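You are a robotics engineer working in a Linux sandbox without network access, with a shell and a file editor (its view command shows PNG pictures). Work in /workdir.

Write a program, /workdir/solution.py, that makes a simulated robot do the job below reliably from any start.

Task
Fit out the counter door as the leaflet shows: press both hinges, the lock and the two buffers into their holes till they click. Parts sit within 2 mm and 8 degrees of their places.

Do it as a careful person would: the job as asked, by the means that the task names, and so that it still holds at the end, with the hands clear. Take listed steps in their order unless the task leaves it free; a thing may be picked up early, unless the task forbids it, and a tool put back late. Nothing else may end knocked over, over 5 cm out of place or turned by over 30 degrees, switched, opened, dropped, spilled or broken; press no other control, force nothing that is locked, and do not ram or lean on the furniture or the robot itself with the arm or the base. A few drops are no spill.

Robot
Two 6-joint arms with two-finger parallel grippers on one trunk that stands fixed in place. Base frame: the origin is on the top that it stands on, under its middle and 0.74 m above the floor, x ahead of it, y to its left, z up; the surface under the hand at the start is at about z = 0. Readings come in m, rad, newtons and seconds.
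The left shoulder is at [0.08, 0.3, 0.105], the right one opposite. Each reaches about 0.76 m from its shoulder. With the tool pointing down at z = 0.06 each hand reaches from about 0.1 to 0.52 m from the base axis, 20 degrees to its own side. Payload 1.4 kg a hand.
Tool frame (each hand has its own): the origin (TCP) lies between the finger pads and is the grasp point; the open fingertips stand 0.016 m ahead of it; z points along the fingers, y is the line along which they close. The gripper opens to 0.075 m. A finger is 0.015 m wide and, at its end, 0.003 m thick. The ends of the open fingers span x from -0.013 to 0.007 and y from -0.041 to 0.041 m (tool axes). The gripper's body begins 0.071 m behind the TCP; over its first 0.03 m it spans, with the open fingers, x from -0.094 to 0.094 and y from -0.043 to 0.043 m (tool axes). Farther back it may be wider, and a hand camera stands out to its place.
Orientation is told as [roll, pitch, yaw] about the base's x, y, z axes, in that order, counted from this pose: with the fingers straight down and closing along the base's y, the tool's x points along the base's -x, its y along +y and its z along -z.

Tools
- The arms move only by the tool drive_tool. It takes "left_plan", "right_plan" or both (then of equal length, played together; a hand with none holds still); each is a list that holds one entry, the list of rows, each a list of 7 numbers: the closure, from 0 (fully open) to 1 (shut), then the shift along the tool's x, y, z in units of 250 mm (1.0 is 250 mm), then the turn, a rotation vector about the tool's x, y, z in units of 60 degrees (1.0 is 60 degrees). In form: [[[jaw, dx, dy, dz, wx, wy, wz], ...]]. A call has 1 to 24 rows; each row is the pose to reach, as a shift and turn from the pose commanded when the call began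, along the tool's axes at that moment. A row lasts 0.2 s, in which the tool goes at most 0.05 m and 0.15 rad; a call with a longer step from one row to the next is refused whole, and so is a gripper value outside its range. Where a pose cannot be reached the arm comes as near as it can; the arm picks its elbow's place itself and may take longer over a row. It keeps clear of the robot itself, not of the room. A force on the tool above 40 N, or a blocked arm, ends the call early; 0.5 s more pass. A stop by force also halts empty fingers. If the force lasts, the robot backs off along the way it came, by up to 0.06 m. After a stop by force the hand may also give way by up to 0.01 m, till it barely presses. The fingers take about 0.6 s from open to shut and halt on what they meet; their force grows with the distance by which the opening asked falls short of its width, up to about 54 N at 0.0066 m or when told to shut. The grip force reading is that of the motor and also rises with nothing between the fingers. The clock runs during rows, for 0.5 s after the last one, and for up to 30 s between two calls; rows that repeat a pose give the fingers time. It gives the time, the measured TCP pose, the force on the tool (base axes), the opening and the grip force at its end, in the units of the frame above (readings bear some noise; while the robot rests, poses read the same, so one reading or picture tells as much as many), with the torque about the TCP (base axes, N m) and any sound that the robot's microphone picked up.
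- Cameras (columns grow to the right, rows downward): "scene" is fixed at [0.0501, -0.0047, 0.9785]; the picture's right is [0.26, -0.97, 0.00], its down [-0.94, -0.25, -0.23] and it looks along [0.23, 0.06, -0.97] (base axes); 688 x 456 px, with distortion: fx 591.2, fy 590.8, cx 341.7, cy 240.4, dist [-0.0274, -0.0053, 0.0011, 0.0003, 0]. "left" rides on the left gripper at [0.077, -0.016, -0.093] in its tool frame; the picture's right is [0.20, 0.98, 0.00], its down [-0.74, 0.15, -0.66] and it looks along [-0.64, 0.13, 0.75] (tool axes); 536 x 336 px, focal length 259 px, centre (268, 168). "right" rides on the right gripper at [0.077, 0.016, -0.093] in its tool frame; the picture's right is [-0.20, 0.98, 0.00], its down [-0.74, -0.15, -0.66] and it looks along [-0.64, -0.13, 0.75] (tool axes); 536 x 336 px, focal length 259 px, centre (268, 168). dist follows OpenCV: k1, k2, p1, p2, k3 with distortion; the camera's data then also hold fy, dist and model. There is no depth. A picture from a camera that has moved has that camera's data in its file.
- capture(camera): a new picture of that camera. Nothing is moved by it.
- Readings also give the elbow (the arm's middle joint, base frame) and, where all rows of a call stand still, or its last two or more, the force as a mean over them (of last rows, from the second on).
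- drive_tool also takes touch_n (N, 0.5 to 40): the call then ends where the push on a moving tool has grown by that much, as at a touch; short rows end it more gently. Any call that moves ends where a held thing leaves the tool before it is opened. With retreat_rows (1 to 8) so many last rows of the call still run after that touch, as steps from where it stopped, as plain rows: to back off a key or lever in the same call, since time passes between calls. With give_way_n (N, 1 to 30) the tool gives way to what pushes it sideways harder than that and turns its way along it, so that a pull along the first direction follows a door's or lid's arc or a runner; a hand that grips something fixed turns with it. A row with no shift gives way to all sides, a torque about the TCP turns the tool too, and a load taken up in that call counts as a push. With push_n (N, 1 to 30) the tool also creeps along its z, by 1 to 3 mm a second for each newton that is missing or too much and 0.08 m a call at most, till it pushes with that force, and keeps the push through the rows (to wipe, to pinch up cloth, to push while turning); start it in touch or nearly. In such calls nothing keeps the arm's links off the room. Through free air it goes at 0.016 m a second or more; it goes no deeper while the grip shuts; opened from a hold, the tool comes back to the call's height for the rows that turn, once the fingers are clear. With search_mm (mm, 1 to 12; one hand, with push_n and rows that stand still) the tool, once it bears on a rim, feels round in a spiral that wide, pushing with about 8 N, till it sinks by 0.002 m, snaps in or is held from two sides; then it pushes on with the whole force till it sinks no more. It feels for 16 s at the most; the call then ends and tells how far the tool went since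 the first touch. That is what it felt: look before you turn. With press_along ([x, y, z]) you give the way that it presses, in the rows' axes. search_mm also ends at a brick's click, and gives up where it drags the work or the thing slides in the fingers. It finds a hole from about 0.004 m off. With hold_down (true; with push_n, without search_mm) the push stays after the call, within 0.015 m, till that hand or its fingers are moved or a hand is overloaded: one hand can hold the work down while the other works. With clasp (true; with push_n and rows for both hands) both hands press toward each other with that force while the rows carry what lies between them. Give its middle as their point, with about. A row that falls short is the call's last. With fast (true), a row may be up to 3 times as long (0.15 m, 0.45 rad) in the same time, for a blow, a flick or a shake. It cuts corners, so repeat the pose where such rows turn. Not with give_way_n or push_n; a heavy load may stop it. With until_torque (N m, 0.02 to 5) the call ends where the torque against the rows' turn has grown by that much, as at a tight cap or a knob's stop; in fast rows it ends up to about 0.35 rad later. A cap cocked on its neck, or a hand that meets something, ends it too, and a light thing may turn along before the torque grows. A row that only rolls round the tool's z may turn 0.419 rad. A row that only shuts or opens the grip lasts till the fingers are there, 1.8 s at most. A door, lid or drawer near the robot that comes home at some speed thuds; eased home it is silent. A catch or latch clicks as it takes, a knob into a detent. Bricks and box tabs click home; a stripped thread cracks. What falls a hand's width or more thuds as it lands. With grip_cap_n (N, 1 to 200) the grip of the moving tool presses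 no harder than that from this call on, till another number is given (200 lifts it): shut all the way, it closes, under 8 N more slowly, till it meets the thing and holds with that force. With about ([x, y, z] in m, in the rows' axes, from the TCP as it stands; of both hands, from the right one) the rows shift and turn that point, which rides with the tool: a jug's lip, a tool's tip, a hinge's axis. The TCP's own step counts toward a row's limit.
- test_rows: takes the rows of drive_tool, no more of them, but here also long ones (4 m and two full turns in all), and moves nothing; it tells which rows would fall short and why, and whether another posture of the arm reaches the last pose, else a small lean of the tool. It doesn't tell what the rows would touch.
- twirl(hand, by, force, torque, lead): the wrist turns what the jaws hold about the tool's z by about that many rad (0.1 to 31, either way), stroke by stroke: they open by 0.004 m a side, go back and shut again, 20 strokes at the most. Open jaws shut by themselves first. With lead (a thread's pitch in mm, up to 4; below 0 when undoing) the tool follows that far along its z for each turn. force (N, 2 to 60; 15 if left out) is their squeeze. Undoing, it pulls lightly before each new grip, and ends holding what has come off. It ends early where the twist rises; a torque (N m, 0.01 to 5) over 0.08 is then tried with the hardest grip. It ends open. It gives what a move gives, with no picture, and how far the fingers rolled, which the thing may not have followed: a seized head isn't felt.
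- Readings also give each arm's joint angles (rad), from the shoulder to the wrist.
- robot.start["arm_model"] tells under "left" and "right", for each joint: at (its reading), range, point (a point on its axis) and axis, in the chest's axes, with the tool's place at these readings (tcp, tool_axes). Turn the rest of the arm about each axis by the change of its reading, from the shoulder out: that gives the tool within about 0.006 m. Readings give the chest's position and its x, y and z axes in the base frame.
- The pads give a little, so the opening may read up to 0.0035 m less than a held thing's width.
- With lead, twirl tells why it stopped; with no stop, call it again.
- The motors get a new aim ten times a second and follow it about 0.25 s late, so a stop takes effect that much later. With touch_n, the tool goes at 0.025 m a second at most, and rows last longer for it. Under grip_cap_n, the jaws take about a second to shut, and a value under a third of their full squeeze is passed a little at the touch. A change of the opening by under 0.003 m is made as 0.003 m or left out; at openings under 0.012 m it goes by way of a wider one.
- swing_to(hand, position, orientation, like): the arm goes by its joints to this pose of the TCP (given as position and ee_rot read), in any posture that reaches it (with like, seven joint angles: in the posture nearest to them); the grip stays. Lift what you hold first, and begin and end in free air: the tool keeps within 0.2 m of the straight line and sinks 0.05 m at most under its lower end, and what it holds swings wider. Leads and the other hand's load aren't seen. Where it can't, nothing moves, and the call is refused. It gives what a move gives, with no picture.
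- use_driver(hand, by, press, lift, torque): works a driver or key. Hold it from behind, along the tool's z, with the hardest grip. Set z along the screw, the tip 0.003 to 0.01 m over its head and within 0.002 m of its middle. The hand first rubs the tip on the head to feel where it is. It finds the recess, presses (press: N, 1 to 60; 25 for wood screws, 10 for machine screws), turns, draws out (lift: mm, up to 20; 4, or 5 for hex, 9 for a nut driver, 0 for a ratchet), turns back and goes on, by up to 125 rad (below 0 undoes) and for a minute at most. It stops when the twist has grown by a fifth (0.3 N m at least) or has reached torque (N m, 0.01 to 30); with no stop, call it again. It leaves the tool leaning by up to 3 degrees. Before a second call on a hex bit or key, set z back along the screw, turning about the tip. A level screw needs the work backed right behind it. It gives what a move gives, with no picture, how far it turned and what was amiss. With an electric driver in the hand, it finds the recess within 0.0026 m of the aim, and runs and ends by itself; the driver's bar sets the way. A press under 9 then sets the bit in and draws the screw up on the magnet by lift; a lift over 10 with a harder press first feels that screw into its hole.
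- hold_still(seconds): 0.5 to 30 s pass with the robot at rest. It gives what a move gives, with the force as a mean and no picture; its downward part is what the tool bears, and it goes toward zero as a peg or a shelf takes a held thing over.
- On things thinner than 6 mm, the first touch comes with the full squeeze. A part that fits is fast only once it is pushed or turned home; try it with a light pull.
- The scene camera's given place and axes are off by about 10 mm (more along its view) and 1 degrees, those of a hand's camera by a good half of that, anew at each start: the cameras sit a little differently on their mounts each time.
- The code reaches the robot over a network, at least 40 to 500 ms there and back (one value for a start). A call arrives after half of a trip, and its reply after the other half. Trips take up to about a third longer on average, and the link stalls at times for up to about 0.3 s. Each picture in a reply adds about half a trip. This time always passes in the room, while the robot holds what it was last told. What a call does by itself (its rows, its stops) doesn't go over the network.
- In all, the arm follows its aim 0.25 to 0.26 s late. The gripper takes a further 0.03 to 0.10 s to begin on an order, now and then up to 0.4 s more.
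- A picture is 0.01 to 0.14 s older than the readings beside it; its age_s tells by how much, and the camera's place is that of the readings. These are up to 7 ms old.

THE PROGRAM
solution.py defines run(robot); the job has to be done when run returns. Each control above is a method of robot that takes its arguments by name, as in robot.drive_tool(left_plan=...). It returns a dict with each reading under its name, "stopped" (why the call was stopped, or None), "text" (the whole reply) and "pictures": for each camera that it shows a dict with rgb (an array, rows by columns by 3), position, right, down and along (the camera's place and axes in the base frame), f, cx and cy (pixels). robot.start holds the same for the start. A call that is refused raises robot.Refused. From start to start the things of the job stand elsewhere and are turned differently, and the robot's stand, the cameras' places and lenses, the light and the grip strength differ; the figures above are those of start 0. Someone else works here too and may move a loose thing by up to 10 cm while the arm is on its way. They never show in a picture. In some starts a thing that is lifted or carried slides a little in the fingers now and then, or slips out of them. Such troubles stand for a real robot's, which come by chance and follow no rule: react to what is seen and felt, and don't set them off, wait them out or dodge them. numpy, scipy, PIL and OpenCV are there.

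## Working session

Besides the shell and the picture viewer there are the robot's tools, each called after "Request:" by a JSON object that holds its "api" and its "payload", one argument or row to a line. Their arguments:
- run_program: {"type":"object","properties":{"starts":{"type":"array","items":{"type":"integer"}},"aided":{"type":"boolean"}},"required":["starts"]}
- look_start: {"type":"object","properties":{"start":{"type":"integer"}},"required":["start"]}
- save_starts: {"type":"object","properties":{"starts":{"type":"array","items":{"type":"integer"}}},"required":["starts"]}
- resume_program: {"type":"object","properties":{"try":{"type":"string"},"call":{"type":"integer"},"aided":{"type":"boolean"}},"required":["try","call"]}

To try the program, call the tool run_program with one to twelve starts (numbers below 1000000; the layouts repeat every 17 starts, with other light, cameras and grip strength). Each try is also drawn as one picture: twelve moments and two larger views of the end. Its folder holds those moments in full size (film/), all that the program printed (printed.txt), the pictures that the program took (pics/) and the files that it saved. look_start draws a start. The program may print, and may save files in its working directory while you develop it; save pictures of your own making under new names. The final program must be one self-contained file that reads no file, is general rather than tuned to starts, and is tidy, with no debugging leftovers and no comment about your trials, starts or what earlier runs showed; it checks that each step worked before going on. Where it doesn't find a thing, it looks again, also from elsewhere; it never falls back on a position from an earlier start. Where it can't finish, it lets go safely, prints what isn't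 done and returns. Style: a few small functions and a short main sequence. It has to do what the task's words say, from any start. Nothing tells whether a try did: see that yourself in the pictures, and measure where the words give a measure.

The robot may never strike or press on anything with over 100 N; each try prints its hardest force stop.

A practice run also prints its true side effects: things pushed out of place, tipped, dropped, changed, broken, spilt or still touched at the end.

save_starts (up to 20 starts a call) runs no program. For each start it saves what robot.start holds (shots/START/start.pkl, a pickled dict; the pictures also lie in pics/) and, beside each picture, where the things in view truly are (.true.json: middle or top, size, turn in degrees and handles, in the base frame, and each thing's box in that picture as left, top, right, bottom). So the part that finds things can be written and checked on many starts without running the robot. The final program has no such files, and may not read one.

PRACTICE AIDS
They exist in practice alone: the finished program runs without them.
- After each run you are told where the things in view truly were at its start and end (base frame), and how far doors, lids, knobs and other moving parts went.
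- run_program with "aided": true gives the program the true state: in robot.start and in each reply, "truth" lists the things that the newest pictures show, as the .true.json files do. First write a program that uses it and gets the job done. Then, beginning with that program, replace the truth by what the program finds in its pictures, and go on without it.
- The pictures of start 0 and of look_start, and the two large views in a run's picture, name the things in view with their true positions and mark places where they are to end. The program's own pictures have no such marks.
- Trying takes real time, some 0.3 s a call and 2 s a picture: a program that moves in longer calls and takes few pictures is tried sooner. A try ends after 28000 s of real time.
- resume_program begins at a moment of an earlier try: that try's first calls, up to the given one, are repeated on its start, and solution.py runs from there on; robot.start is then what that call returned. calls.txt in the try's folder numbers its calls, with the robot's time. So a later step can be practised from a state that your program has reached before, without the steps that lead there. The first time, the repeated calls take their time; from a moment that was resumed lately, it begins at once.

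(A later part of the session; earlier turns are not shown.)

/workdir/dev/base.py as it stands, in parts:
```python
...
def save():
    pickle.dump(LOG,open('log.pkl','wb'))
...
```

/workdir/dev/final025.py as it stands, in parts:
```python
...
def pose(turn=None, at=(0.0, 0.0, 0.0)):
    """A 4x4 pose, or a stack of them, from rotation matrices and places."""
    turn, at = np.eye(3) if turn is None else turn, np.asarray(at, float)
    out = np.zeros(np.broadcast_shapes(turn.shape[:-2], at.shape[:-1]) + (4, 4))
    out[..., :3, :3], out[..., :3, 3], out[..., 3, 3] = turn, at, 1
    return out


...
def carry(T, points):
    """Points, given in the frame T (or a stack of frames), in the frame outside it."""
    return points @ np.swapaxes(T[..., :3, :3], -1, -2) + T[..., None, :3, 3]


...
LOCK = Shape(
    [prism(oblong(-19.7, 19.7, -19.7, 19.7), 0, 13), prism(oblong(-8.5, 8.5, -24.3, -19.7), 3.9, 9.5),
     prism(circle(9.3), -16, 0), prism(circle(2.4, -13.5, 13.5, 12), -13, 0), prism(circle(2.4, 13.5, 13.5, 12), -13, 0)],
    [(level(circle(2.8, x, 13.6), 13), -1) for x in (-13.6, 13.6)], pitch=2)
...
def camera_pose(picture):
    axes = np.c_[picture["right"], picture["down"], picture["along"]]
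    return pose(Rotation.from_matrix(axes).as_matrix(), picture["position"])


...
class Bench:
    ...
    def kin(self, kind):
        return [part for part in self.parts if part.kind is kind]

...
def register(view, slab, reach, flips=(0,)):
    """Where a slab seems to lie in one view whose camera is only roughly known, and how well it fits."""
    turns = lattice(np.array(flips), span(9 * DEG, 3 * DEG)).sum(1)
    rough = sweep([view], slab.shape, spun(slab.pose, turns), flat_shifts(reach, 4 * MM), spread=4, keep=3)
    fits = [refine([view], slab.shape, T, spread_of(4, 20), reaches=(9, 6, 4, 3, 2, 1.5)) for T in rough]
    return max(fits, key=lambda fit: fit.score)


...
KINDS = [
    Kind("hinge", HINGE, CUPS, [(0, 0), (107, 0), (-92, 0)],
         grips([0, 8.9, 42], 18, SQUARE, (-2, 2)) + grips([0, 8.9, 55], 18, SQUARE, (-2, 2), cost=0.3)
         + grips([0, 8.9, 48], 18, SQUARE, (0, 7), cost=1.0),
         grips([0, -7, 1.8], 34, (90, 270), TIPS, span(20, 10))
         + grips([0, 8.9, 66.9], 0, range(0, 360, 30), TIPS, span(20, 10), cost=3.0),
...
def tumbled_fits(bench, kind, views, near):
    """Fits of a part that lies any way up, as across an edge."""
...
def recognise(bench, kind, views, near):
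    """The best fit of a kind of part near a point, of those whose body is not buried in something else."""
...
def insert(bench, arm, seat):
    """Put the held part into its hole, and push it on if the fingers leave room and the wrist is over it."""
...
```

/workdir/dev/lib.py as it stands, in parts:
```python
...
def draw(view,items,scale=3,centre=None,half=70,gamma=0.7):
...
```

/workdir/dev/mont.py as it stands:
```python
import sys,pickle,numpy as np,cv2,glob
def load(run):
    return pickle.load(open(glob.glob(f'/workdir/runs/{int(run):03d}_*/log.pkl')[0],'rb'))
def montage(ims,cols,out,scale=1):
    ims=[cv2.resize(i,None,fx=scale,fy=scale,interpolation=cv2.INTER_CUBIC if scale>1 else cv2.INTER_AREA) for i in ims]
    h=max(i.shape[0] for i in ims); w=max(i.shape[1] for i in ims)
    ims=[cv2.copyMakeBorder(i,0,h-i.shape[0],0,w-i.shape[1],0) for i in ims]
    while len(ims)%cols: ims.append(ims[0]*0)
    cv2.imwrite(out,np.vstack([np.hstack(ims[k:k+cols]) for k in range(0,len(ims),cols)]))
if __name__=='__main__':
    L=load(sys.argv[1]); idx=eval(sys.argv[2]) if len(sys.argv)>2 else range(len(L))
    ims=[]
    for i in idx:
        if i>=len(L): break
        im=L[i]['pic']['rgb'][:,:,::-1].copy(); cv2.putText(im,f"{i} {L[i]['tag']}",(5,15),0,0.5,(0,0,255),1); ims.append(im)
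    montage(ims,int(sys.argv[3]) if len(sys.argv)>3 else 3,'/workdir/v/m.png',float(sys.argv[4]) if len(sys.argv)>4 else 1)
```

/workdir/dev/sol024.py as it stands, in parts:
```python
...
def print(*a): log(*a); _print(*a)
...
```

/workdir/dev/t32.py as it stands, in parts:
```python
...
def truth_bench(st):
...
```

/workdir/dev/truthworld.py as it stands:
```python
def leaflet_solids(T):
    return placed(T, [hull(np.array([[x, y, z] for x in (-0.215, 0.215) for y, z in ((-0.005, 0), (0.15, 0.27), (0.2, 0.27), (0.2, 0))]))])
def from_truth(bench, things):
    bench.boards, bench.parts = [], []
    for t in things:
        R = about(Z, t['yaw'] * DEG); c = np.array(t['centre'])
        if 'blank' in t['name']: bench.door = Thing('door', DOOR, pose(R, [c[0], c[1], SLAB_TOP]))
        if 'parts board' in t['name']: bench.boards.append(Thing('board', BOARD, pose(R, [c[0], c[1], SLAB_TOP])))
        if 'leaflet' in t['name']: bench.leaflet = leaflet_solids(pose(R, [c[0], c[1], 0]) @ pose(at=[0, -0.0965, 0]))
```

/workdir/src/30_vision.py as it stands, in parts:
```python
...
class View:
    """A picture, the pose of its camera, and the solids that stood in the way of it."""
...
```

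Request:
{"api": "run_program", "payload": {
  "starts": [68,76,114,88,100,96,69,73,77,81,84,75]
}}

```text
start 68: the program ran to its end; ended at 1769 s after 680 calls; force stops 1, the hardest at 40 N; side effects: none; picture: runs/025_start68/film.png
truly, at the start (base frame, m): counter door blank middle [0.247, 0.026, 0.009], turned 22.0 degrees; concealed hinge middle [0.366, 0.27, 0.046], turned 2.0 degrees; concealed hinge middle [0.36, -0.255, 0.046], turned -180.0 degrees; brass cupboard lock middle [0.272, -0.232, 0.016], turned 0.0 degrees; door buffer middle [0.266, 0.342, 0.008], turned -149.0 degrees; door buffer middle [0.219, -0.247, 0.008], turned 112.0 degrees; hinge parts board middle [0.326, 0.268, 0.009], turned -88.0 degrees; lock parts board middle [0.32, -0.255, 0.009], turned -90.0 degrees; counter door leaflet middle [0.572, 0.037, 0.133], turned -88.0 degrees
truly, at the end (base frame, m): counter door blank middle [0.247, 0.024, 0.009], turned 22.0 degrees; concealed hinge middle [0.305, 0.133, 0.046], turned 22.0 degrees; concealed hinge middle [0.129, 0.062, 0.046], turned 22.0 degrees; brass cupboard lock middle [0.275, -0.047, 0.016], turned 22.0 degrees; door buffer middle [0.149, -0.104, 0.019], turned -133.0 degrees; door buffer middle [0.405, 0.0, 0.019], turned 145.0 degrees; lock parts board middle [0.319, -0.255, 0.009], turned -90.0 degrees
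Trying again: stopped in row 8 (left hand): the held thing left the tool; the commanded pose is now the measured one
Trying again: the hinge slipped out
Trying again: the lock slipped out
Trying again: a pose was out of reach
Trying again: stopped in row 7 (left hand): the held thing left the tool; the commanded pose is now the measured one

start 76: the program ran to its end; ended at 1238 s after 462 calls; force stops 0; side effects: none; picture: runs/025_start76/film.png
truly, at the start (base frame, m): counter door blank middle [0.276, -0.047, 0.009], turned 136.0 degrees; concealed hinge middle [0.367, 0.232, 0.046], turned 4.0 degrees; concealed hinge middle [0.36, -0.305, 0.046], turned -180.0 degrees; brass cupboard lock middle [0.272, -0.282, 0.016], turned 0.0 degrees; door buffer middle [0.242, 0.34, 0.008], turned 139.0 degrees; lock parts board middle [0.32, -0.305, 0.009], turned -90.0 degrees; hinge parts board middle [0.327, 0.229, 0.009], turned -86.0 degrees; counter door leaflet middle [0.575, -0.087, 0.133], turned -90.0 degrees
truly, at the end (base frame, m): counter door blank middle [0.276, -0.047, 0.009], turned 136.0 degrees; concealed hinge middle [0.153, -0.037, 0.046], turned 136.0 degrees; concealed hinge middle [0.289, -0.17, 0.046], turned 136.0 degrees; brass cupboard lock middle [0.329, 0.008, 0.016], turned 136.0 degrees; door buffer middle [0.432, -0.085, 0.019], turned -162.0 degrees; door buffer middle [0.234, 0.108, 0.019], turned 69.0 degrees; lock parts board middle [0.322, -0.305, 0.009], turned -89.0 degrees
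Trying again: the fingers missed the buffer

start 114: the program ran to its end; ended at 1940 s after 701 calls; force stops 0; side effects: none; picture: runs/025_start114/film.png
truly, at the start (base frame, m): counter door blank middle [0.265, 0.105, 0.009], turned 146.0 degrees; concealed hinge middle [0.637, 0.271, 0.01], turned -168.0 degrees; concealed hinge middle [0.218, -0.192, 0.018], turned -163.0 degrees; brass cupboard lock middle [0.138, -0.076, 0.016], turned -51.0 degrees; door buffer middle [0.562, 0.34, 0.01], turned -19.0 degrees; door buffer middle [0.058, -0.078, 0.01], turned 49.0 degrees; hinge parts board middle [0.52, 0.279, 0.009], turned -135.0 degrees; counter door leaflet middle [0.521, -0.09, 0.133], turned -134.0 degrees; lock parts board middle [0.151, -0.128, 0.009], turned -141.0 degrees
truly, at the end (base frame, m): counter door blank middle [0.265, 0.106, 0.009], turned 146.0 degrees; concealed hinge middle [0.299, -0.013, 0.046], turned 146.0 degrees; concealed hinge middle [0.142, 0.094, 0.046], turned 146.0 degrees; brass cupboard lock middle [0.308, 0.169, 0.016], turned 146.0 degrees; door buffer middle [0.197, 0.251, 0.019], turned 171.0 degrees; door buffer middle [0.425, 0.096, 0.019], turned -115.0 degrees
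Trying again: the fingers did not get round the hinge
Trying again: the fingers missed the hinge
Trying again: no free way for the right arm

start 88: the program ran to its end; ended at 1435 s after 490 calls; force stops 0; side effects: none; picture: runs/025_start88/film.png
truly, at the start (base frame, m): counter door blank middle [0.254, 0.014, 0.009], turned -24.0 degrees; concealed hinge middle [0.377, 0.253, 0.046], turned 2.0 degrees; concealed hinge middle [0.36, -0.255, 0.046], turned -180.0 degrees; brass cupboard lock middle [0.272, -0.232, 0.016], turned 0.0 degrees; door buffer middle [0.265, 0.319, 0.01], turned 12.0 degrees; door buffer middle [0.326, -0.333, 0.008], turned -106.0 degrees; hinge parts board middle [0.337, 0.251, 0.009], turned -88.0 degrees; lock parts board middle [0.32, -0.255, 0.009], turned -90.0 degrees; counter door leaflet middle [0.575, -0.049, 0.133], turned -90.0 degrees
truly, at the end (base frame, m): counter door blank middle [0.254, 0.012, 0.009], turned -24.0 degrees; concealed hinge middle [0.199, 0.123, 0.046], turned -25.0 degrees; concealed hinge middle [0.373, 0.045, 0.046], turned -24.0 degrees; brass cupboard lock middle [0.222, -0.057, 0.016], turned -25.0 degrees; door buffer middle [0.346, -0.119, 0.019], turned -124.0 degrees; door buffer middle [0.094, -0.006, 0.019], turned 13.0 degrees; lock parts board middle [0.32, -0.255, 0.009], turned -90.0 degrees

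start 100: the program ran to its end; ended at 1311 s after 496 calls; force stops 0; side effects: none; picture: runs/025_start100/film.png
truly, at the start (base frame, m): counter door blank middle [0.265, -0.098, 0.009], turned 15.0 degrees; concealed hinge middle [0.379, 0.19, 0.046], turned 30.0 degrees; concealed hinge middle [0.41, -0.375, 0.018], turned -127.0 degrees; brass cupboard lock middle [0.219, -0.336, 0.015], turned 151.0 degrees; door buffer middle [0.214, 0.17, 0.008], turned 34.0 degrees; door buffer middle [0.295, -0.436, 0.008], turned -141.0 degrees; lock parts board middle [0.319, -0.364, 0.009], turned -92.0 degrees; hinge parts board middle [0.345, 0.17, 0.009], turned -60.0 degrees; counter door leaflet middle [0.585, -0.095, 0.133], turned -90.0 degrees
truly, at the end (base frame, m): counter door blank middle [0.265, -0.099, 0.009], turned 15.0 degrees; concealed hinge middle [0.336, 0.002, 0.046], turned 15.0 degrees; concealed hinge middle [0.153, -0.047, 0.046], turned 15.0 degrees; brass cupboard lock middle [0.285, -0.172, 0.016], turned 15.0 degrees; door buffer middle [0.153, -0.214, 0.019], turned -72.0 degrees; door buffer middle [0.419, -0.142, 0.019], turned -80.0 degrees; lock parts board middle [0.319, -0.364, 0.009], turned -92.0 degrees

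start 96: the program ran to its end; ended at 1134 s after 453 calls; force stops 0; side effects: none; picture: runs/025_start96/film.png
truly, at the start (base frame, m): counter door blank middle [0.253, 0.047, 0.009], turned -86.0 degrees; concealed hinge middle [0.216, 0.286, 0.04], turned -128.0 degrees; concealed hinge middle [0.361, -0.204, 0.046], turned -180.0 degrees; brass cupboard lock middle [0.273, -0.181, 0.016], turned 0.0 degrees; door buffer middle [0.213, 0.365, 0.008], turned 68.0 degrees; door buffer middle [0.408, -0.28, 0.008], turned 125.0 degrees; hinge parts board middle [0.326, 0.314, 0.009], turned -94.0 degrees; lock parts board middle [0.321, -0.204, 0.009], turned -90.0 degrees; counter door leaflet middle [0.574, 0.045, 0.133], turned -88.0 degrees
truly, at the end (base frame, m): counter door blank middle [0.254, 0.047, 0.009], turned -86.0 degrees; concealed hinge middle [0.326, 0.147, 0.046], turned -86.0 degrees; concealed hinge middle [0.338, -0.043, 0.046], turned -86.0 degrees; brass cupboard lock middle [0.178, 0.042, 0.016], turned -86.0 degrees; door buffer middle [0.163, 0.179, 0.019], turned 80.0 degrees; door buffer middle [0.181, -0.096, 0.019], turned -66.0 degrees; hinge parts board middle [0.326, 0.314, 0.009], turned -94.0 degrees

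start 69: the program ran to its end; ended at 1354 s after 470 calls; force stops 0; side effects: none; picture: runs/025_start69/film.png
truly, at the start (base frame, m): counter door blank middle [0.286, 0.165, 0.009], turned 155.0 degrees; concealed hinge middle [0.555, 0.239, 0.046], turned -44.0 degrees; concealed hinge middle [0.18, -0.117, 0.046], turned 135.0 degrees; brass cupboard lock middle [0.108, 0.011, 0.015], turned 76.0 degrees; door buffer middle [0.55, 0.351, 0.008], turned -66.0 degrees; door buffer middle [0.179, -0.204, 0.008], turned 101.0 degrees; hinge parts board middle [0.527, 0.266, 0.009], turned -134.0 degrees; counter door leaflet middle [0.573, -0.032, 0.133], turned -137.0 degrees; lock parts board middle [0.152, -0.088, 0.009], turned -135.0 degrees
truly, at the end (base frame, m): counter door blank middle [0.286, 0.166, 0.009], turned 155.0 degrees; concealed hinge middle [0.166, 0.135, 0.046], turned 155.0 degrees; concealed hinge middle [0.338, 0.053, 0.046], turned 154.0 degrees; brass cupboard lock middle [0.318, 0.234, 0.016], turned 155.0 degrees; door buffer middle [0.445, 0.18, 0.019], turned 86.0 degrees; door buffer middle [0.196, 0.298, 0.019], turned 82.0 degrees

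start 73: the program ran to its end; ended at 2131 s after 714 calls; force stops 0; side effects: none; picture: runs/025_start73/film.png
truly, at the start (base frame, m): counter door blank middle [0.255, -0.045, 0.009], turned -172.0 degrees; concealed hinge middle [0.397, 0.209, 0.046], turned 12.0 degrees; concealed hinge middle [0.362, -0.296, 0.046], turned -179.0 degrees; brass cupboard lock middle [0.223, -0.239, 0.016], turned 97.0 degrees; door buffer middle [0.23, 0.3, 0.008], turned -73.0 degrees; door buffer middle [0.187, -0.308, 0.008], turned 1.0 degrees; lock parts board middle [0.322, -0.296, 0.009], turned -89.0 degrees; hinge parts board middle [0.358, 0.2, 0.009], turned -78.0 degrees; counter door leaflet middle [0.581, -0.04, 0.133], turned -88.0 degrees
truly, at the end (base frame, m): counter door blank middle [0.255, -0.046, 0.009], turned -172.0 degrees; concealed hinge middle [0.36, -0.111, 0.046], turned -172.0 degrees; concealed hinge middle [0.172, -0.137, 0.046], turned -172.0 degrees; brass cupboard lock middle [0.244, 0.03, 0.016], turned -172.0 degrees; door buffer middle [0.107, 0.016, 0.019], turned 139.0 degrees; door buffer middle [0.38, 0.055, 0.019], turned -170.0 degrees
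Trying again: stopped in row 13 (left hand): the held thing left the tool; the commanded pose is now the measured one
Trying again: the buffer is not where it was
Taking a new grip: a pose was out of reach
Trying again: there is no good place for the buffer

start 77: the program ran to its end; ended at 3719 s after 1132 calls; force stops 0; side effects: none; picture: runs/025_start77/film.png
truly, at the start (base frame, m): counter door blank middle [0.317, -0.044, 0.009], turned 85.0 degrees; concealed hinge middle [0.381, 0.216, 0.046], turned 4.0 degrees; concealed hinge middle [0.379, -0.303, 0.046], turned -173.0 degrees; brass cupboard lock middle [0.288, -0.291, 0.016], turned 7.0 degrees; door buffer middle [0.322, 0.338, 0.008], turned -116.0 degrees; door buffer middle [0.424, -0.387, 0.011], turned 57.0 degrees; lock parts board middle [0.339, -0.308, 0.009], turned -83.0 degrees; hinge parts board middle [0.341, 0.212, 0.009], turned -86.0 degrees; counter door leaflet middle [0.578, -0.012, 0.133], turned -89.0 degrees
truly, at the end (base frame, m): counter door blank middle [0.317, -0.043, 0.009], turned 85.0 degrees; concealed hinge middle [0.247, 0.058, 0.046], turned 84.0 degrees; concealed hinge middle [0.229, -0.131, 0.046], turned 84.0 degrees; brass cupboard lock middle [0.356, -0.23, 0.033], turned -83.0 degrees; door buffer middle [0.322, 0.338, 0.008], turned -116.0 degrees; door buffer middle [0.424, -0.387, 0.011], turned 57.0 degrees; lock parts board middle [0.339, -0.308, 0.009], turned -83.0 degrees
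Trying again: stopped in row 6 (right hand): the held thing left the tool; the commanded pose is now the measured one
Trying again: no grip reaches the lock
Trying again: no grip reaches the lock
Trying again: no grip reaches the lock
Trying again: no grip reaches the lock
Trying again: no grip reaches the lock
Trying again: no grip reaches the lock
Trying again: no grip reaches the lock
Trying again: no grip reaches the lock
Looking afresh: a lock would not go home
Trying again: no grip reaches the lock
Trying again: no grip reaches the lock
Trying again: no grip reaches the lock
Trying again: no grip reaches the lock
Trying again: no grip reaches the lock
Trying again: no grip reaches the lock
Trying again: no grip reaches the lock
Trying again: no grip reaches the lock
Trying again: no grip reaches the lock
Looking afresh: a lock would not go home
Trying again: no grip reaches the lock
Trying again: no grip reaches the lock
Trying again: no grip reaches the lock
Trying again: no grip reaches the lock
Trying again: no grip reaches the lock
Trying again: no grip reaches the lock
Trying again: no grip reaches the lock
Trying again: no grip reaches the lock
Trying again: no grip reaches the lock
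Looking afresh: a lock would not go home
Trying again: no grip reaches the lock
Trying again: no grip reaches the lock
Trying again: no grip reaches the lock
Trying again: no grip reaches the lock
Trying again: no grip reaches the lock
Trying again: no grip reaches the lock
Trying again: no grip reaches the lock
Trying again: no grip reaches the lock
Trying again: no grip reaches the lock
Looking afresh: a lock would not go home
Not done: 1 lock(s) not pressed home
Not done: 2 buffer(s) not pressed home

start 81: the program ran to its end; ended at 3465 s after 1121 calls; force stops 0; side effects: none; picture: runs/025_start81/film.png
truly, at the start (base frame, m): counter door blank middle [0.253, 0.053, 0.009], turned -169.0 degrees; concealed hinge middle [0.36, 0.315, 0.046], turned 0.0 degrees; concealed hinge middle [0.367, -0.243, 0.046], turned 170.0 degrees; brass cupboard lock middle [0.284, -0.206, 0.016], turned -10.0 degrees; door buffer middle [0.217, 0.359, 0.008], turned 105.0 degrees; door buffer middle [0.272, -0.262, 0.019], turned -100.0 degrees; hinge parts board middle [0.32, 0.315, 0.009], turned -90.0 degrees; lock parts board middle [0.328, -0.236, 0.009], turned -100.0 degrees; counter door leaflet middle [0.569, 0.035, 0.133], turned -90.0 degrees
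truly, at the end (base frame, m): counter door blank middle [0.252, 0.053, 0.009], turned -169.0 degrees; concealed hinge middle [0.361, -0.006, 0.046], turned -169.0 degrees; concealed hinge middle [0.174, -0.042, 0.046], turned -169.0 degrees; brass cupboard lock middle [0.238, 0.128, 0.016], turned -169.0 degrees; door buffer middle [0.373, 0.159, 0.019], turned 42.0 degrees; door buffer middle [0.102, 0.107, 0.019], turned -31.0 degrees; hinge parts board middle [0.321, 0.312, 0.009], turned -88.0 degrees
Looking afresh: the door is not where it was
Trying again: the fingers missed the hinge
Trying again: stopped in row 6 (right hand): the held thing left the tool; the commanded pose is now the measured one

start 84: the program ran to its end; ended at 1501 s after 556 calls; force stops 0; side effects: none; picture: runs/025_start84/film.png
truly, at the start (base frame, m): counter door blank middle [0.25, -0.028, 0.009], turned -175.0 degrees; concealed hinge middle [0.351, 0.243, 0.046], turned -7.0 degrees; concealed hinge middle [0.36, -0.255, 0.046], turned -180.0 degrees; brass cupboard lock middle [0.272, -0.232, 0.016], turned 0.0 degrees; door buffer middle [0.267, 0.363, 0.008], turned -157.0 degrees; door buffer middle [0.361, -0.327, 0.008], turned -126.0 degrees; lock parts board middle [0.32, -0.255, 0.009], turned -90.0 degrees; hinge parts board middle [0.311, 0.247, 0.009], turned -97.0 degrees; counter door leaflet middle [0.577, -0.031, 0.133], turned -91.0 degrees
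truly, at the end (base frame, m): counter door blank middle [0.25, -0.028, 0.009], turned -176.0 degrees; concealed hinge middle [0.161, -0.114, 0.046], turned -176.0 degrees; concealed hinge middle [0.351, -0.099, 0.046], turned -176.0 degrees; brass cupboard lock middle [0.244, 0.048, 0.016], turned -175.0 degrees; door buffer middle [0.106, 0.043, 0.019], turned 7.0 degrees; door buffer middle [0.381, 0.064, 0.019], turned 94.0 degrees; hinge parts board middle [0.311, 0.247, 0.009], turned -97.0 degrees
Trying again: the lock is not where it was
Trying again: the lock slipped out
Trying again: stopped in row 24 (right hand): the held thing left the tool; the commanded pose is now the measured one

start 75: the program ran to its end; ended at 1501 s after 544 calls; force stops 1, the hardest at 40 N; side effects: none; picture: runs/025_start75/film.png
truly, at the start (base frame, m): counter door blank middle [0.252, -0.05, 0.009], turned 89.0 degrees; concealed hinge middle [0.358, 0.219, 0.046], turned -11.0 degrees; concealed hinge middle [0.36, -0.305, 0.046], turned -180.0 degrees; brass cupboard lock middle [0.272, -0.282, 0.016], turned 0.0 degrees; door buffer middle [0.233, 0.338, 0.008], turned 1.0 degrees; door buffer middle [0.27, -0.34, 0.019], turned -90.0 degrees; lock parts board middle [0.32, -0.305, 0.009], turned -90.0 degrees; hinge parts board middle [0.319, 0.226, 0.009], turned -101.0 degrees; counter door leaflet middle [0.57, -0.048, 0.133], turned -93.0 degrees
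truly, at the end (base frame, m): counter door blank middle [0.252, -0.049, 0.009], turned 90.0 degrees; concealed hinge middle [0.174, 0.047, 0.046], turned 90.0 degrees; concealed hinge middle [0.172, -0.143, 0.046], turned 90.0 degrees; brass cupboard lock middle [0.328, -0.049, 0.016], turned 90.0 degrees; door buffer middle [0.335, 0.088, 0.019], turned 100.0 degrees; door buffer middle [0.333, -0.187, 0.019], turned 109.0 degrees
Trying again: stopped in row 19 (right hand): the held thing left the tool; the commanded pose is now the measured one
Trying again: the hinge is not where it was
```

```bash
cd /workdir; ls runs/025_start77 runs/025_start77/pics | head -30; ls runs/025_start77/pics | wc -l; grep -n -i 'stopp\|left the\|thud' runs/025_start77/calls.txt | head; head -5 runs/025_start77/calls.txt; cat dev/calls.py | head -40; cat dev/lib.py | head -60
```

```text
runs/025_start77:
calls.txt
film
film.png
pics
printed.txt
solution.py

runs/025_start77/pics:
000_left.json
000_left.png
000_right.json
000_right.png
000_scene.json
000_scene.png
011_scene.json
011_scene.png
016_left.json
016_left.png
020_left.json
020_left.png
025_left.json
025_left.png
033_right.json
033_right.png
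038_right.json
038_right.png
042_right.json
042_right.png
046_right.json
568
1 0.8 s swing_to
2 4.1 s drive_tool
3 5.0 s swing_to
4 8.2 s drive_tool
5 9.1 s swing_to
from lib import *
L=getlog(sys.argv[1],sys.argv[2]); a,b=int(sys.argv[3]),int(sys.argv[4])
for n,(name,kw,out) in enumerate(L['calls']):
    if not a<=n<b: continue
    if name=='capture': print(n,'capture',kw['camera']); continue
    h='left' if 'left_plan' in kw or kw.get('hand')=='left' else 'right'; rows=kw.get(h+'_plan',[[]])[0]
    if 'refused' in out: print(n,name,out); continue
    print(n,h[0],name[:5],len(rows),'t%.0f'%out['clock'],np.array(rows[-1])*[1,250,250,250,60,60,60] if rows else '',(np.array(out[h+'_position'])*1000).round(1),'F',out[h+'_ft_force'],'w',out[h+'_width'],{k:v for k,v in kw.items() if 'plan' not in k and k not in('press_along','position','orientation','hand')} or '',[l[:110] for l in out['text'].split('\n') if not l.startswith(('left_','right_','chest','clock','left j','right j'))] or '')
import glob,pickle,json,time,sys
for _f in sorted(glob.glob('/workdir/src/[0-9]*.py')):
    exec(compile(open(_f).read(),_f,'exec'))
from mont import load,montage
np.set_printoptions(precision=2,suppress=True,linewidth=200)
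def draw(view,items,scale=3,centre=None,half=70,gamma=0.7):
    im=(255*(view.rgb[:,:,::-1]/255.)**gamma).astype('u1')
    o=np.zeros(2)
    if centre is not None:
        c=view.project(np.array(centre,float).reshape(1,3))[0].round().astype(int); o=c-half
        im=cv2.warpAffine(im,np.array([[1,0,-o[0]],[0,1,-o[1]]],float),(2*half,2*half))
    im=cv2.resize(im,None,fx=scale,fy=scale,interpolation=cv2.INTER_CUBIC)
    for k,(shape,T,bl) in enumerate(items):
        for p in view.edges(shape,T,bl).pixel:
            cv2.circle(im,tuple((((p-o+.5)*scale-.5)*16).astype(int)),12,[(0,255,0),(0,0,255),(255,0,0),(255,0,255),(255,255,0)][k%5],-1,16,4)
    return im
def text(im,s): cv2.putText(im,s,(3,14),0,.5,(0,0,0),3); cv2.putText(im,s,(3,14),0,.5,(0,255,255),1); return im
exec(open('/workdir/dev/truthworld.py').read())
class Fake:
    class Refused(Exception): pass
def getlog(run,start=None):
    f=glob.glob(f'/workdir/runs/{int(run):03d}_start{"*" if start is None else start}/log.pkl')[0]
    L=pickle.load(open(f,'rb'))
    for c in L['calls']:
        for p in c[2].get('pictures',{}).values(): p['rgb']=cv2.imdecode(p['rgb'],1)
    return L
class Replay(Fake):
    def __init__(s,L): s.L=L; s.start=L['start']; s.n=0
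    def __getattr__(s,name):
        def call(**kw):
            if s.n>=len(s.L['calls']): raise EOFError
            c=s.L['calls'][s.n]; s.n+=1
            assert c[0]==name,(s.n,c[0],name)
            if 'refused' in c[2]: raise s.Refused(c[2]['refused'])
            return c[2]
        return call
def views_of(L):
    """bench + all hand views of a log (uncalibrated)"""
    r=Replay(L); b=Bench(r); V=[]; b.scene=[]; last={}
    for n,(name,kw,out) in enumerate(L['calls']):
        if name=='capture':
            if kw['camera']=='scene': r.n=n; b.scene.append(b.overview()); continue
            arm=b.arms[kw['camera']=='right']; r.n=n; v=b.snap(arm); v.n=n; v.q_read=getattr(arm,'q_read',arm.q); v.last=last.get(arm.hand); V.append(v)
        elif 'left_position' in out:
            for arm in b.arms:
                q=arm.q; arm.read(out); arm.q_read=arm.q
                if name=='swing_to' and kw['hand']==arm.hand: arm.aim=angles_for(inv(arm.plain_foot)@pose(Rotation.from_euler('xyz',kw['orientation']).as_matrix()@DOWN,kw['position']))
                if arm.hand+'_plan' in kw:
                    row=np.array(kw[arm.hand+'_plan'][0][-1]); arm.opening=OPEN*(1-row[0])
                    arm.aim=arm.q if out['stopped'] else angles_for(inv(arm.plain_foot)@arm.plain(arm.aim)@twist(np.r_[row[4:]*60*DEG,row[1:4]*.25]))
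                if arm.hand+'_plan' in kw: last[arm.hand]=arm.q-q
    return b,V
def plot(series,title='',size=(300,260),line=False):
    im=np.full((size[1],size[0],3),255,'u1'); A=np.vstack([np.c_[x,y] for x,y in series]); lo,hi=A.min(0),A.max(0); hi=hi+1e-9
    f=lambda p:((p-lo)/(hi-lo)*[size[0]-40,-(size[1]-50)]+[20,size[1]-22]).astype(int)
    o=f(np.zeros(2)); cv2.line(im,(int(np.clip(o[0],-9,9999)),0),(int(np.clip(o[0],-9,9999)),size[1]),(200,)*3); cv2.line(im,(0,int(np.clip(o[1],-9,9999))),(size[0],int(np.clip(o[1],-9,9999))),(200,)*3)
    for k,(x,y) in enumerate(series):
        c=[(0,0,255),(0,160,0),(255,0,0),(200,0,200),(0,160,200),(160,160,0)][k%6]; P=f(np.c_[x,y])
        for p in P: cv2.circle(im,tuple(map(int,p)),2,c,-1)
        if line: cv2.polylines(im,[P.astype('i4')],False,c)
```

View /workdir/runs/025_start77/film.png

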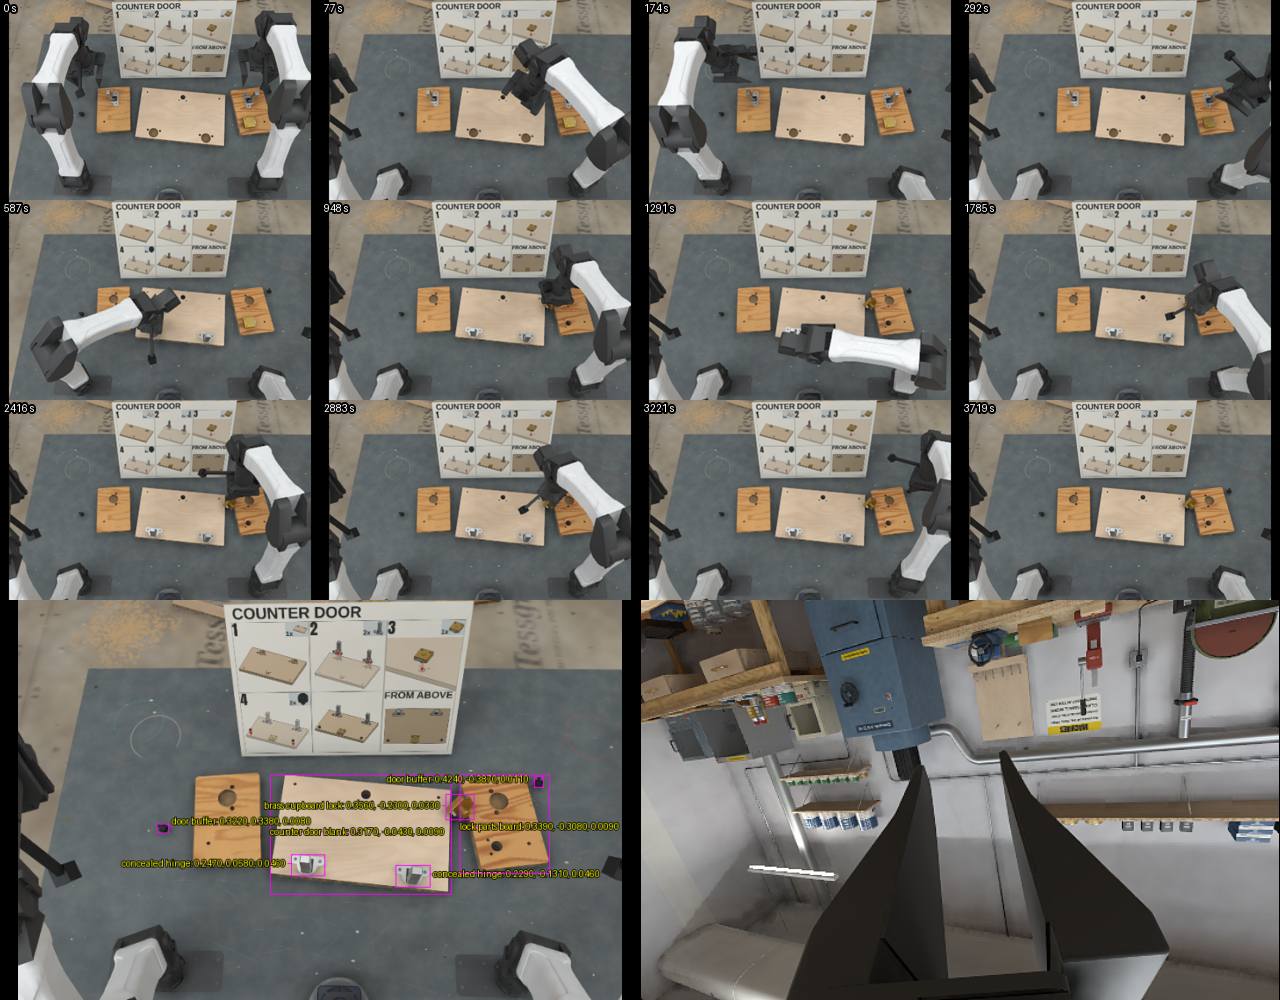

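```bash
cd /workdir; ls runs/025_start77/pics/*.png | sed 's/.*\///' | tr '\n' ' ' | cut -c1-2500; echo; awk '$2>800 && $2<1000' runs/025_start77/calls.txt | head -80 | tr '\n' ';'; cat dev/mont.py; cat dev/t32.py; cat dev/truthworld.py
```

```text
000_left.png 000_right.png 000_scene.png 011_scene.png 016_left.png 020_left.png 025_left.png 033_right.png 038_right.png 042_right.png 046_right.png 049_right.png 055_right.png 059_right.png 062_right.png 066_right.png 074_left.png 077_left.png 083_left.png 086_left.png 091_left.png 096_left.png 1002_right.png 1006_right.png 1009_right.png 100_left.png 1014_left.png 1017_left.png 1020_left.png 1024_left.png 1027_left.png 1031_left.png 1034_left.png 1037_left.png 1042_left.png 1045_left.png 104_left.png 1051_right.png 1054_right.png 1057_right.png 1061_right.png 1064_right.png 1067_right.png 1070_right.png 1075_left.png 1078_left.png 1082_left.png 1088_right.png 108_left.png 1091_right.png 1096_right.png 1101_right.png 1105_right.png 1108_right.png 1113_right.png 1116_right.png 1119_right.png 1124_right.png 1127_right.png 112_left.png 1130_right.png 1136_right.png 1140_right.png 1143_right.png 1148_right.png 1151_right.png 1154_right.png 1159_right.png 1162_right.png 1166_right.png 1171_right.png 1174_right.png 1178_right.png 1183_right.png 1187_right.png 1190_right.png 1195_right.png 1198_right.png 119_right.png 1202_right.png 123_right.png 127_right.png 131_right.png 140_left.png 144_left.png 148_left.png 154_right.png 157_right.png 161_right.png 164_right.png 168_right.png 171_right.png 177_left.png 180_left.png 185_left.png 190_right.png 194_right.png 198_right.png 203_right.png 209_right.png 213_right.png 218_right.png 234_right.png 237_right.png 242_right.png 249_left.png 256_left.png 259_left.png 266_left.png 283_left.png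 286_left.png 289_left.png 295_right.png 303_right.png 311_right.png 314_right.png 317_right.png 321_right.png 324_right.png 328_right.png 331_right.png 334_right.png 337_right.png 341_right.png 346_right.png 350_right.png 353_right.png 359_right.png 362_right.png 366_right.png 372_right.png 375_right.png 378_right.png 384_right.png 387_right.png 391_right.png 397_right.png 400_right.png 404_right.png 410_right.png 413_right.png 416_right.png 422_right.png 425_right.png 428_right.png 433_right.png 436_right.png 440_right.png 453_scene.png 456_left.png 459_left.png 463_left.png 469_right.png 472_right.png 476_right.png 479_right.png 482_right.png 487_right.png 491_right.png 495_right.png 498_right.png 503_left.png 506_left.png 510_left.png 514_left.png 517_left.png 522_left.png 525_left.png 529_left.png 532_left.png 535_left.png 540_right.png 543_right.png 547_right.png 551_right.png 554_right.png 558_right.png 562_right.png 565_righ

299 800.2 s capture;300 801.1 s swing_to;301 806.4 s drive_tool;302 806.6 s capture;303 807.5 s swing_to;304 811.0 s drive_tool;305 811.2 s capture;306 842.8 s drive_tool;307 846.2 s drive_tool;308 847.2 s swing_to;309 849.9 s drive_tool;310 850.0 s capture;311 851.0 s swing_to;312 856.6 s drive_tool;313 856.7 s capture;314 857.7 s swing_to;315 863.2 s drive_tool;316 865.9 s drive_tool;317 866.0 s capture;318 897.6 s drive_tool;319 900.1 s drive_tool;320 901.1 s swing_to;321 904.2 s drive_tool;322 904.3 s capture;323 905.3 s swing_to;324 910.6 s drive_tool;325 910.8 s capture;326 911.8 s swing_to;327 915.7 s drive_tool;328 916.1 s capture;329 947.7 s drive_tool;330 951.4 s drive_tool;331 952.4 s swing_to;332 955.0 s drive_tool;333 955.2 s capture;334 956.1 s swing_to;335 960.1 s drive_tool;336 960.2 s capture;337 961.2 s swing_to;338 966.7 s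 drive_tool;339 968.0 s drive_tool;340 968.2 s capture;341 999.7 s drive_tool;import sys,pickle,numpy as np,cv2,glob
def load(run):
    return pickle.load(open(glob.glob(f'/workdir/runs/{int(run):03d}_*/log.pkl')[0],'rb'))
def montage(ims,cols,out,scale=1):
    ims=[cv2.resize(i,None,fx=scale,fy=scale,interpolation=cv2.INTER_CUBIC if scale>1 else cv2.INTER_AREA) for i in ims]
    h=max(i.shape[0] for i in ims); w=max(i.shape[1] for i in ims)
    ims=[cv2.copyMakeBorder(i,0,h-i.shape[0],0,w-i.shape[1],0) for i in ims]
    while len(ims)%cols: ims.append(ims[0]*0)
    cv2.imwrite(out,np.vstack([np.hstack(ims[k:k+cols]) for k in range(0,len(ims),cols)]))
if __name__=='__main__':
    L=load(sys.argv[1]); idx=eval(sys.argv[2]) if len(sys.argv)>2 else range(len(L))
    ims=[]
    for i in idx:
        if i>=len(L): break
        im=L[i]['pic']['rgb'][:,:,::-1].copy(); cv2.putText(im,f"{i} {L[i]['tag']}",(5,15),0,0.5,(0,0,255),1); ims.append(im)
    montage(ims,int(sys.argv[3]) if len(sys.argv)>3 else 3,'/workdir/v/m.png',float(sys.argv[4]) if len(sys.argv)>4 else 1)
from lib import *
def truth_bench(st):
    tr=[]
    for s in (st,st+17):
        for f in glob.glob(f'/workdir/shots/{s}/pics/*.true.json'):
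            t=json.load(open(f)); t=t if isinstance(t,list) else t['things']
            for x in t:
                if not any(x['name']==y['name'] and norm(np.subtract(x['centre'],y['centre']))<.02 for y in tr): tr.append(x)
    r=Fake(); r.start=pickle.load(open(f'/workdir/shots/{st}/start.pkl','rb')); b=Bench(r); from_truth(b,tr); b.headroom=0
    for t in tr:
        for key,kind in zip(('concealed','brass','buffer'),KINDS):
            if key in t['name']:
                tilt=t['tilt']*(t['tilt']>10); tilt=-tilt if key=='concealed' and tilt<95 else tilt
                R=about(Z,t['yaw']*DEG)@about(X,tilt*DEG); T=pose(R,np.array(t['centre'])-R@kind.shape.centre)
                if tilt or t['foot_top_z'][0]<.0005: T=raised(T,-carry(T,kind.shape.corners)[:,2].min())
                b.parts.append(mkpart(kind.name,T))
    return b
tl=lambda T:np.arccos(np.clip(-T[2,2],-1,1))/DEG*np.sign(T[2,0])
if __name__=='__main__':
  print([len(k.grips.hold) for k in KINDS])
  for st in map(int,sys.argv[1:]):
    b=truth_bench(st)
    for kind in KINDS:
        for p in b.kin(kind):
            out=[]; t=time.time()
            for s in kind.spots:
                P=Plan(b,p,s)
                if np.isfinite(P.cost):
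                    arm,hold,o=P.first_grip(); out.append('%.1f %s %.0f/%.0f o%.0f'%(P.cost,arm.hand[0],tl(p.pose@hold),tl(hold),o/MM))
                else: out.append('INF %s %s'%(np.isfinite(P.picks).any(),np.isfinite(P.onward).any()))
            print(st,p.name,p.centre[:2],'t%.0f'%(np.arccos(p.pose[2,2])/DEG),' | '.join(out),'%.0fs'%(time.time()-t))
        b.parts=[p for p in b.parts if p.kind is not kind]+[mkpart(kind.name,b.door.pose@s) for s in kind.spots]
def leaflet_solids(T):
    return placed(T, [hull(np.array([[x, y, z] for x in (-0.215, 0.215) for y, z in ((-0.005, 0), (0.15, 0.27), (0.2, 0.27), (0.2, 0))]))])
def from_truth(bench, things):
    bench.boards, bench.parts = [], []
    for t in things:
        R = about(Z, t['yaw'] * DEG); c = np.array(t['centre'])
        if 'blank' in t['name']: bench.door = Thing('door', DOOR, pose(R, [c[0], c[1], SLAB_TOP]))
        if 'parts board' in t['name']: bench.boards.append(Thing('board', BOARD, pose(R, [c[0], c[1], SLAB_TOP])))
        if 'leaflet' in t['name']: bench.leaflet = leaflet_solids(pose(R, [c[0], c[1], 0]) @ pose(at=[0, -0.0965, 0]))
```

```bash
cd /workdir; python - <<'E'
import sys; sys.path.insert(0,'dev')
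from mont import *
ims=[]
for n in ('295_right','303_right','311_right','314_right','317_right','321_right'):
    im=cv2.imread(f'runs/025_start77/pics/{n}.png'); cv2.putText(im,n,(5,15),0,.5,(0,0,255),1); ims.append(im)
montage(ims,2,'v/m.png',1.3)
E
```

```text
(no output)
```

View /workdir/v/m.png

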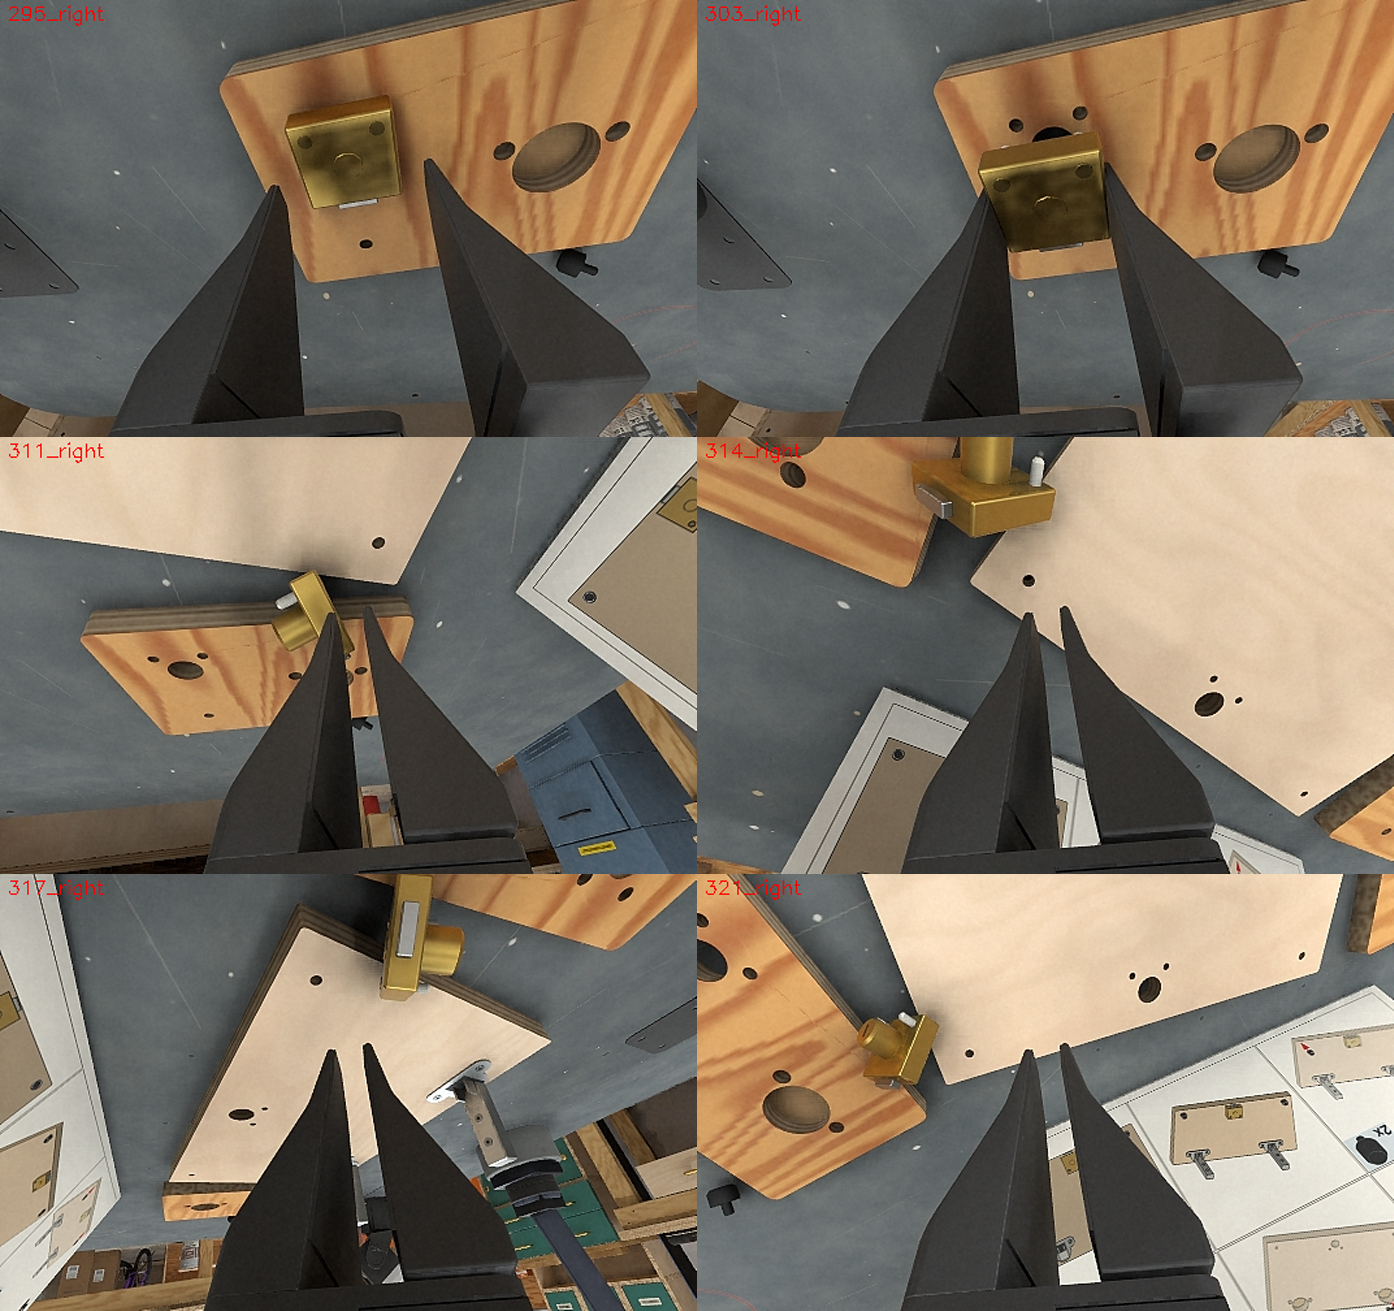

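```bash
cd /workdir; cat > dev/t60.py <<'E'
from t32 import *
def view_of(run,name):
    p=json.load(open(f'/workdir/runs/{run}/pics/{name}.json')); p['rgb']=cv2.imread(f'/workdir/runs/{run}/pics/{name}.png')[:,:,::-1].copy()
    return p
b=truth_bench(9)
print(view_of('025_start77','321_right').keys())
V=[]
for n in ('321_right','324_right','328_right','311_right'):
    p=view_of('025_start77',n); v=View(p,camera_pose(p),[])
    T,s,c=register(v,b.door,0.05); print(n,s,c)
    v.camera=b.door.pose@inv(T)@v.camera
    if s>.45: V.append(v)
lock=b.kin(KINDS[1])[0]; b.parts=[p for p in b.parts if p.kind is KINDS[2]]
f=recognise(b,KINDS[1],V,np.array([.356,-.23,.03])) if 0 else max(tumbled_fits(b,KINDS[1],V,np.array([.356,-.23,.03])),key=merit)
print(f.score,f.pose,carry(f.pose,LOCK.centre)); np.save('/workdir/dev/lock77.npy',f.pose)
montage([draw(v,[(LOCK,f.pose,[])],3,carry(f.pose,LOCK.centre)[0]) for v in V],4,'/workdir/v/m.png')
E
cd dev; time python t60.py; grep -n "def mkpart" -A6 *.py | head -20
```

```text
dict_keys(['position', 'right', 'down', 'along', 'f', 'cx', 'cy', 'age_s', 'rgb'])
321_right 0.8408556144001966 150.53633
324_right 0.2945869620531593 204.63113
328_right 0.32952267826525933 183.30957
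311_right 0.7048776669521527 55.660553
0.5502869068626878 [[ 0.15 -0.53  0.84  0.36]
 [-0.64  0.6   0.49 -0.23]
 [-0.76 -0.6  -0.25  0.03]
 [ 0.    0.    0.    1.  ]] [[ 0.36 -0.23  0.03]]
lib.py:81:def mkpart(name,T,home=False,spot=None):
lib.py-82-    p=Part([k for k in KINDS if k.name==name][0]); p.pose,p.home,p.spot=T,home,spot; return p
lib.py-83-def log(*a,fit=None): pass
real	0m30.235s
user	0m28.640s
sys	0m1.756s
```

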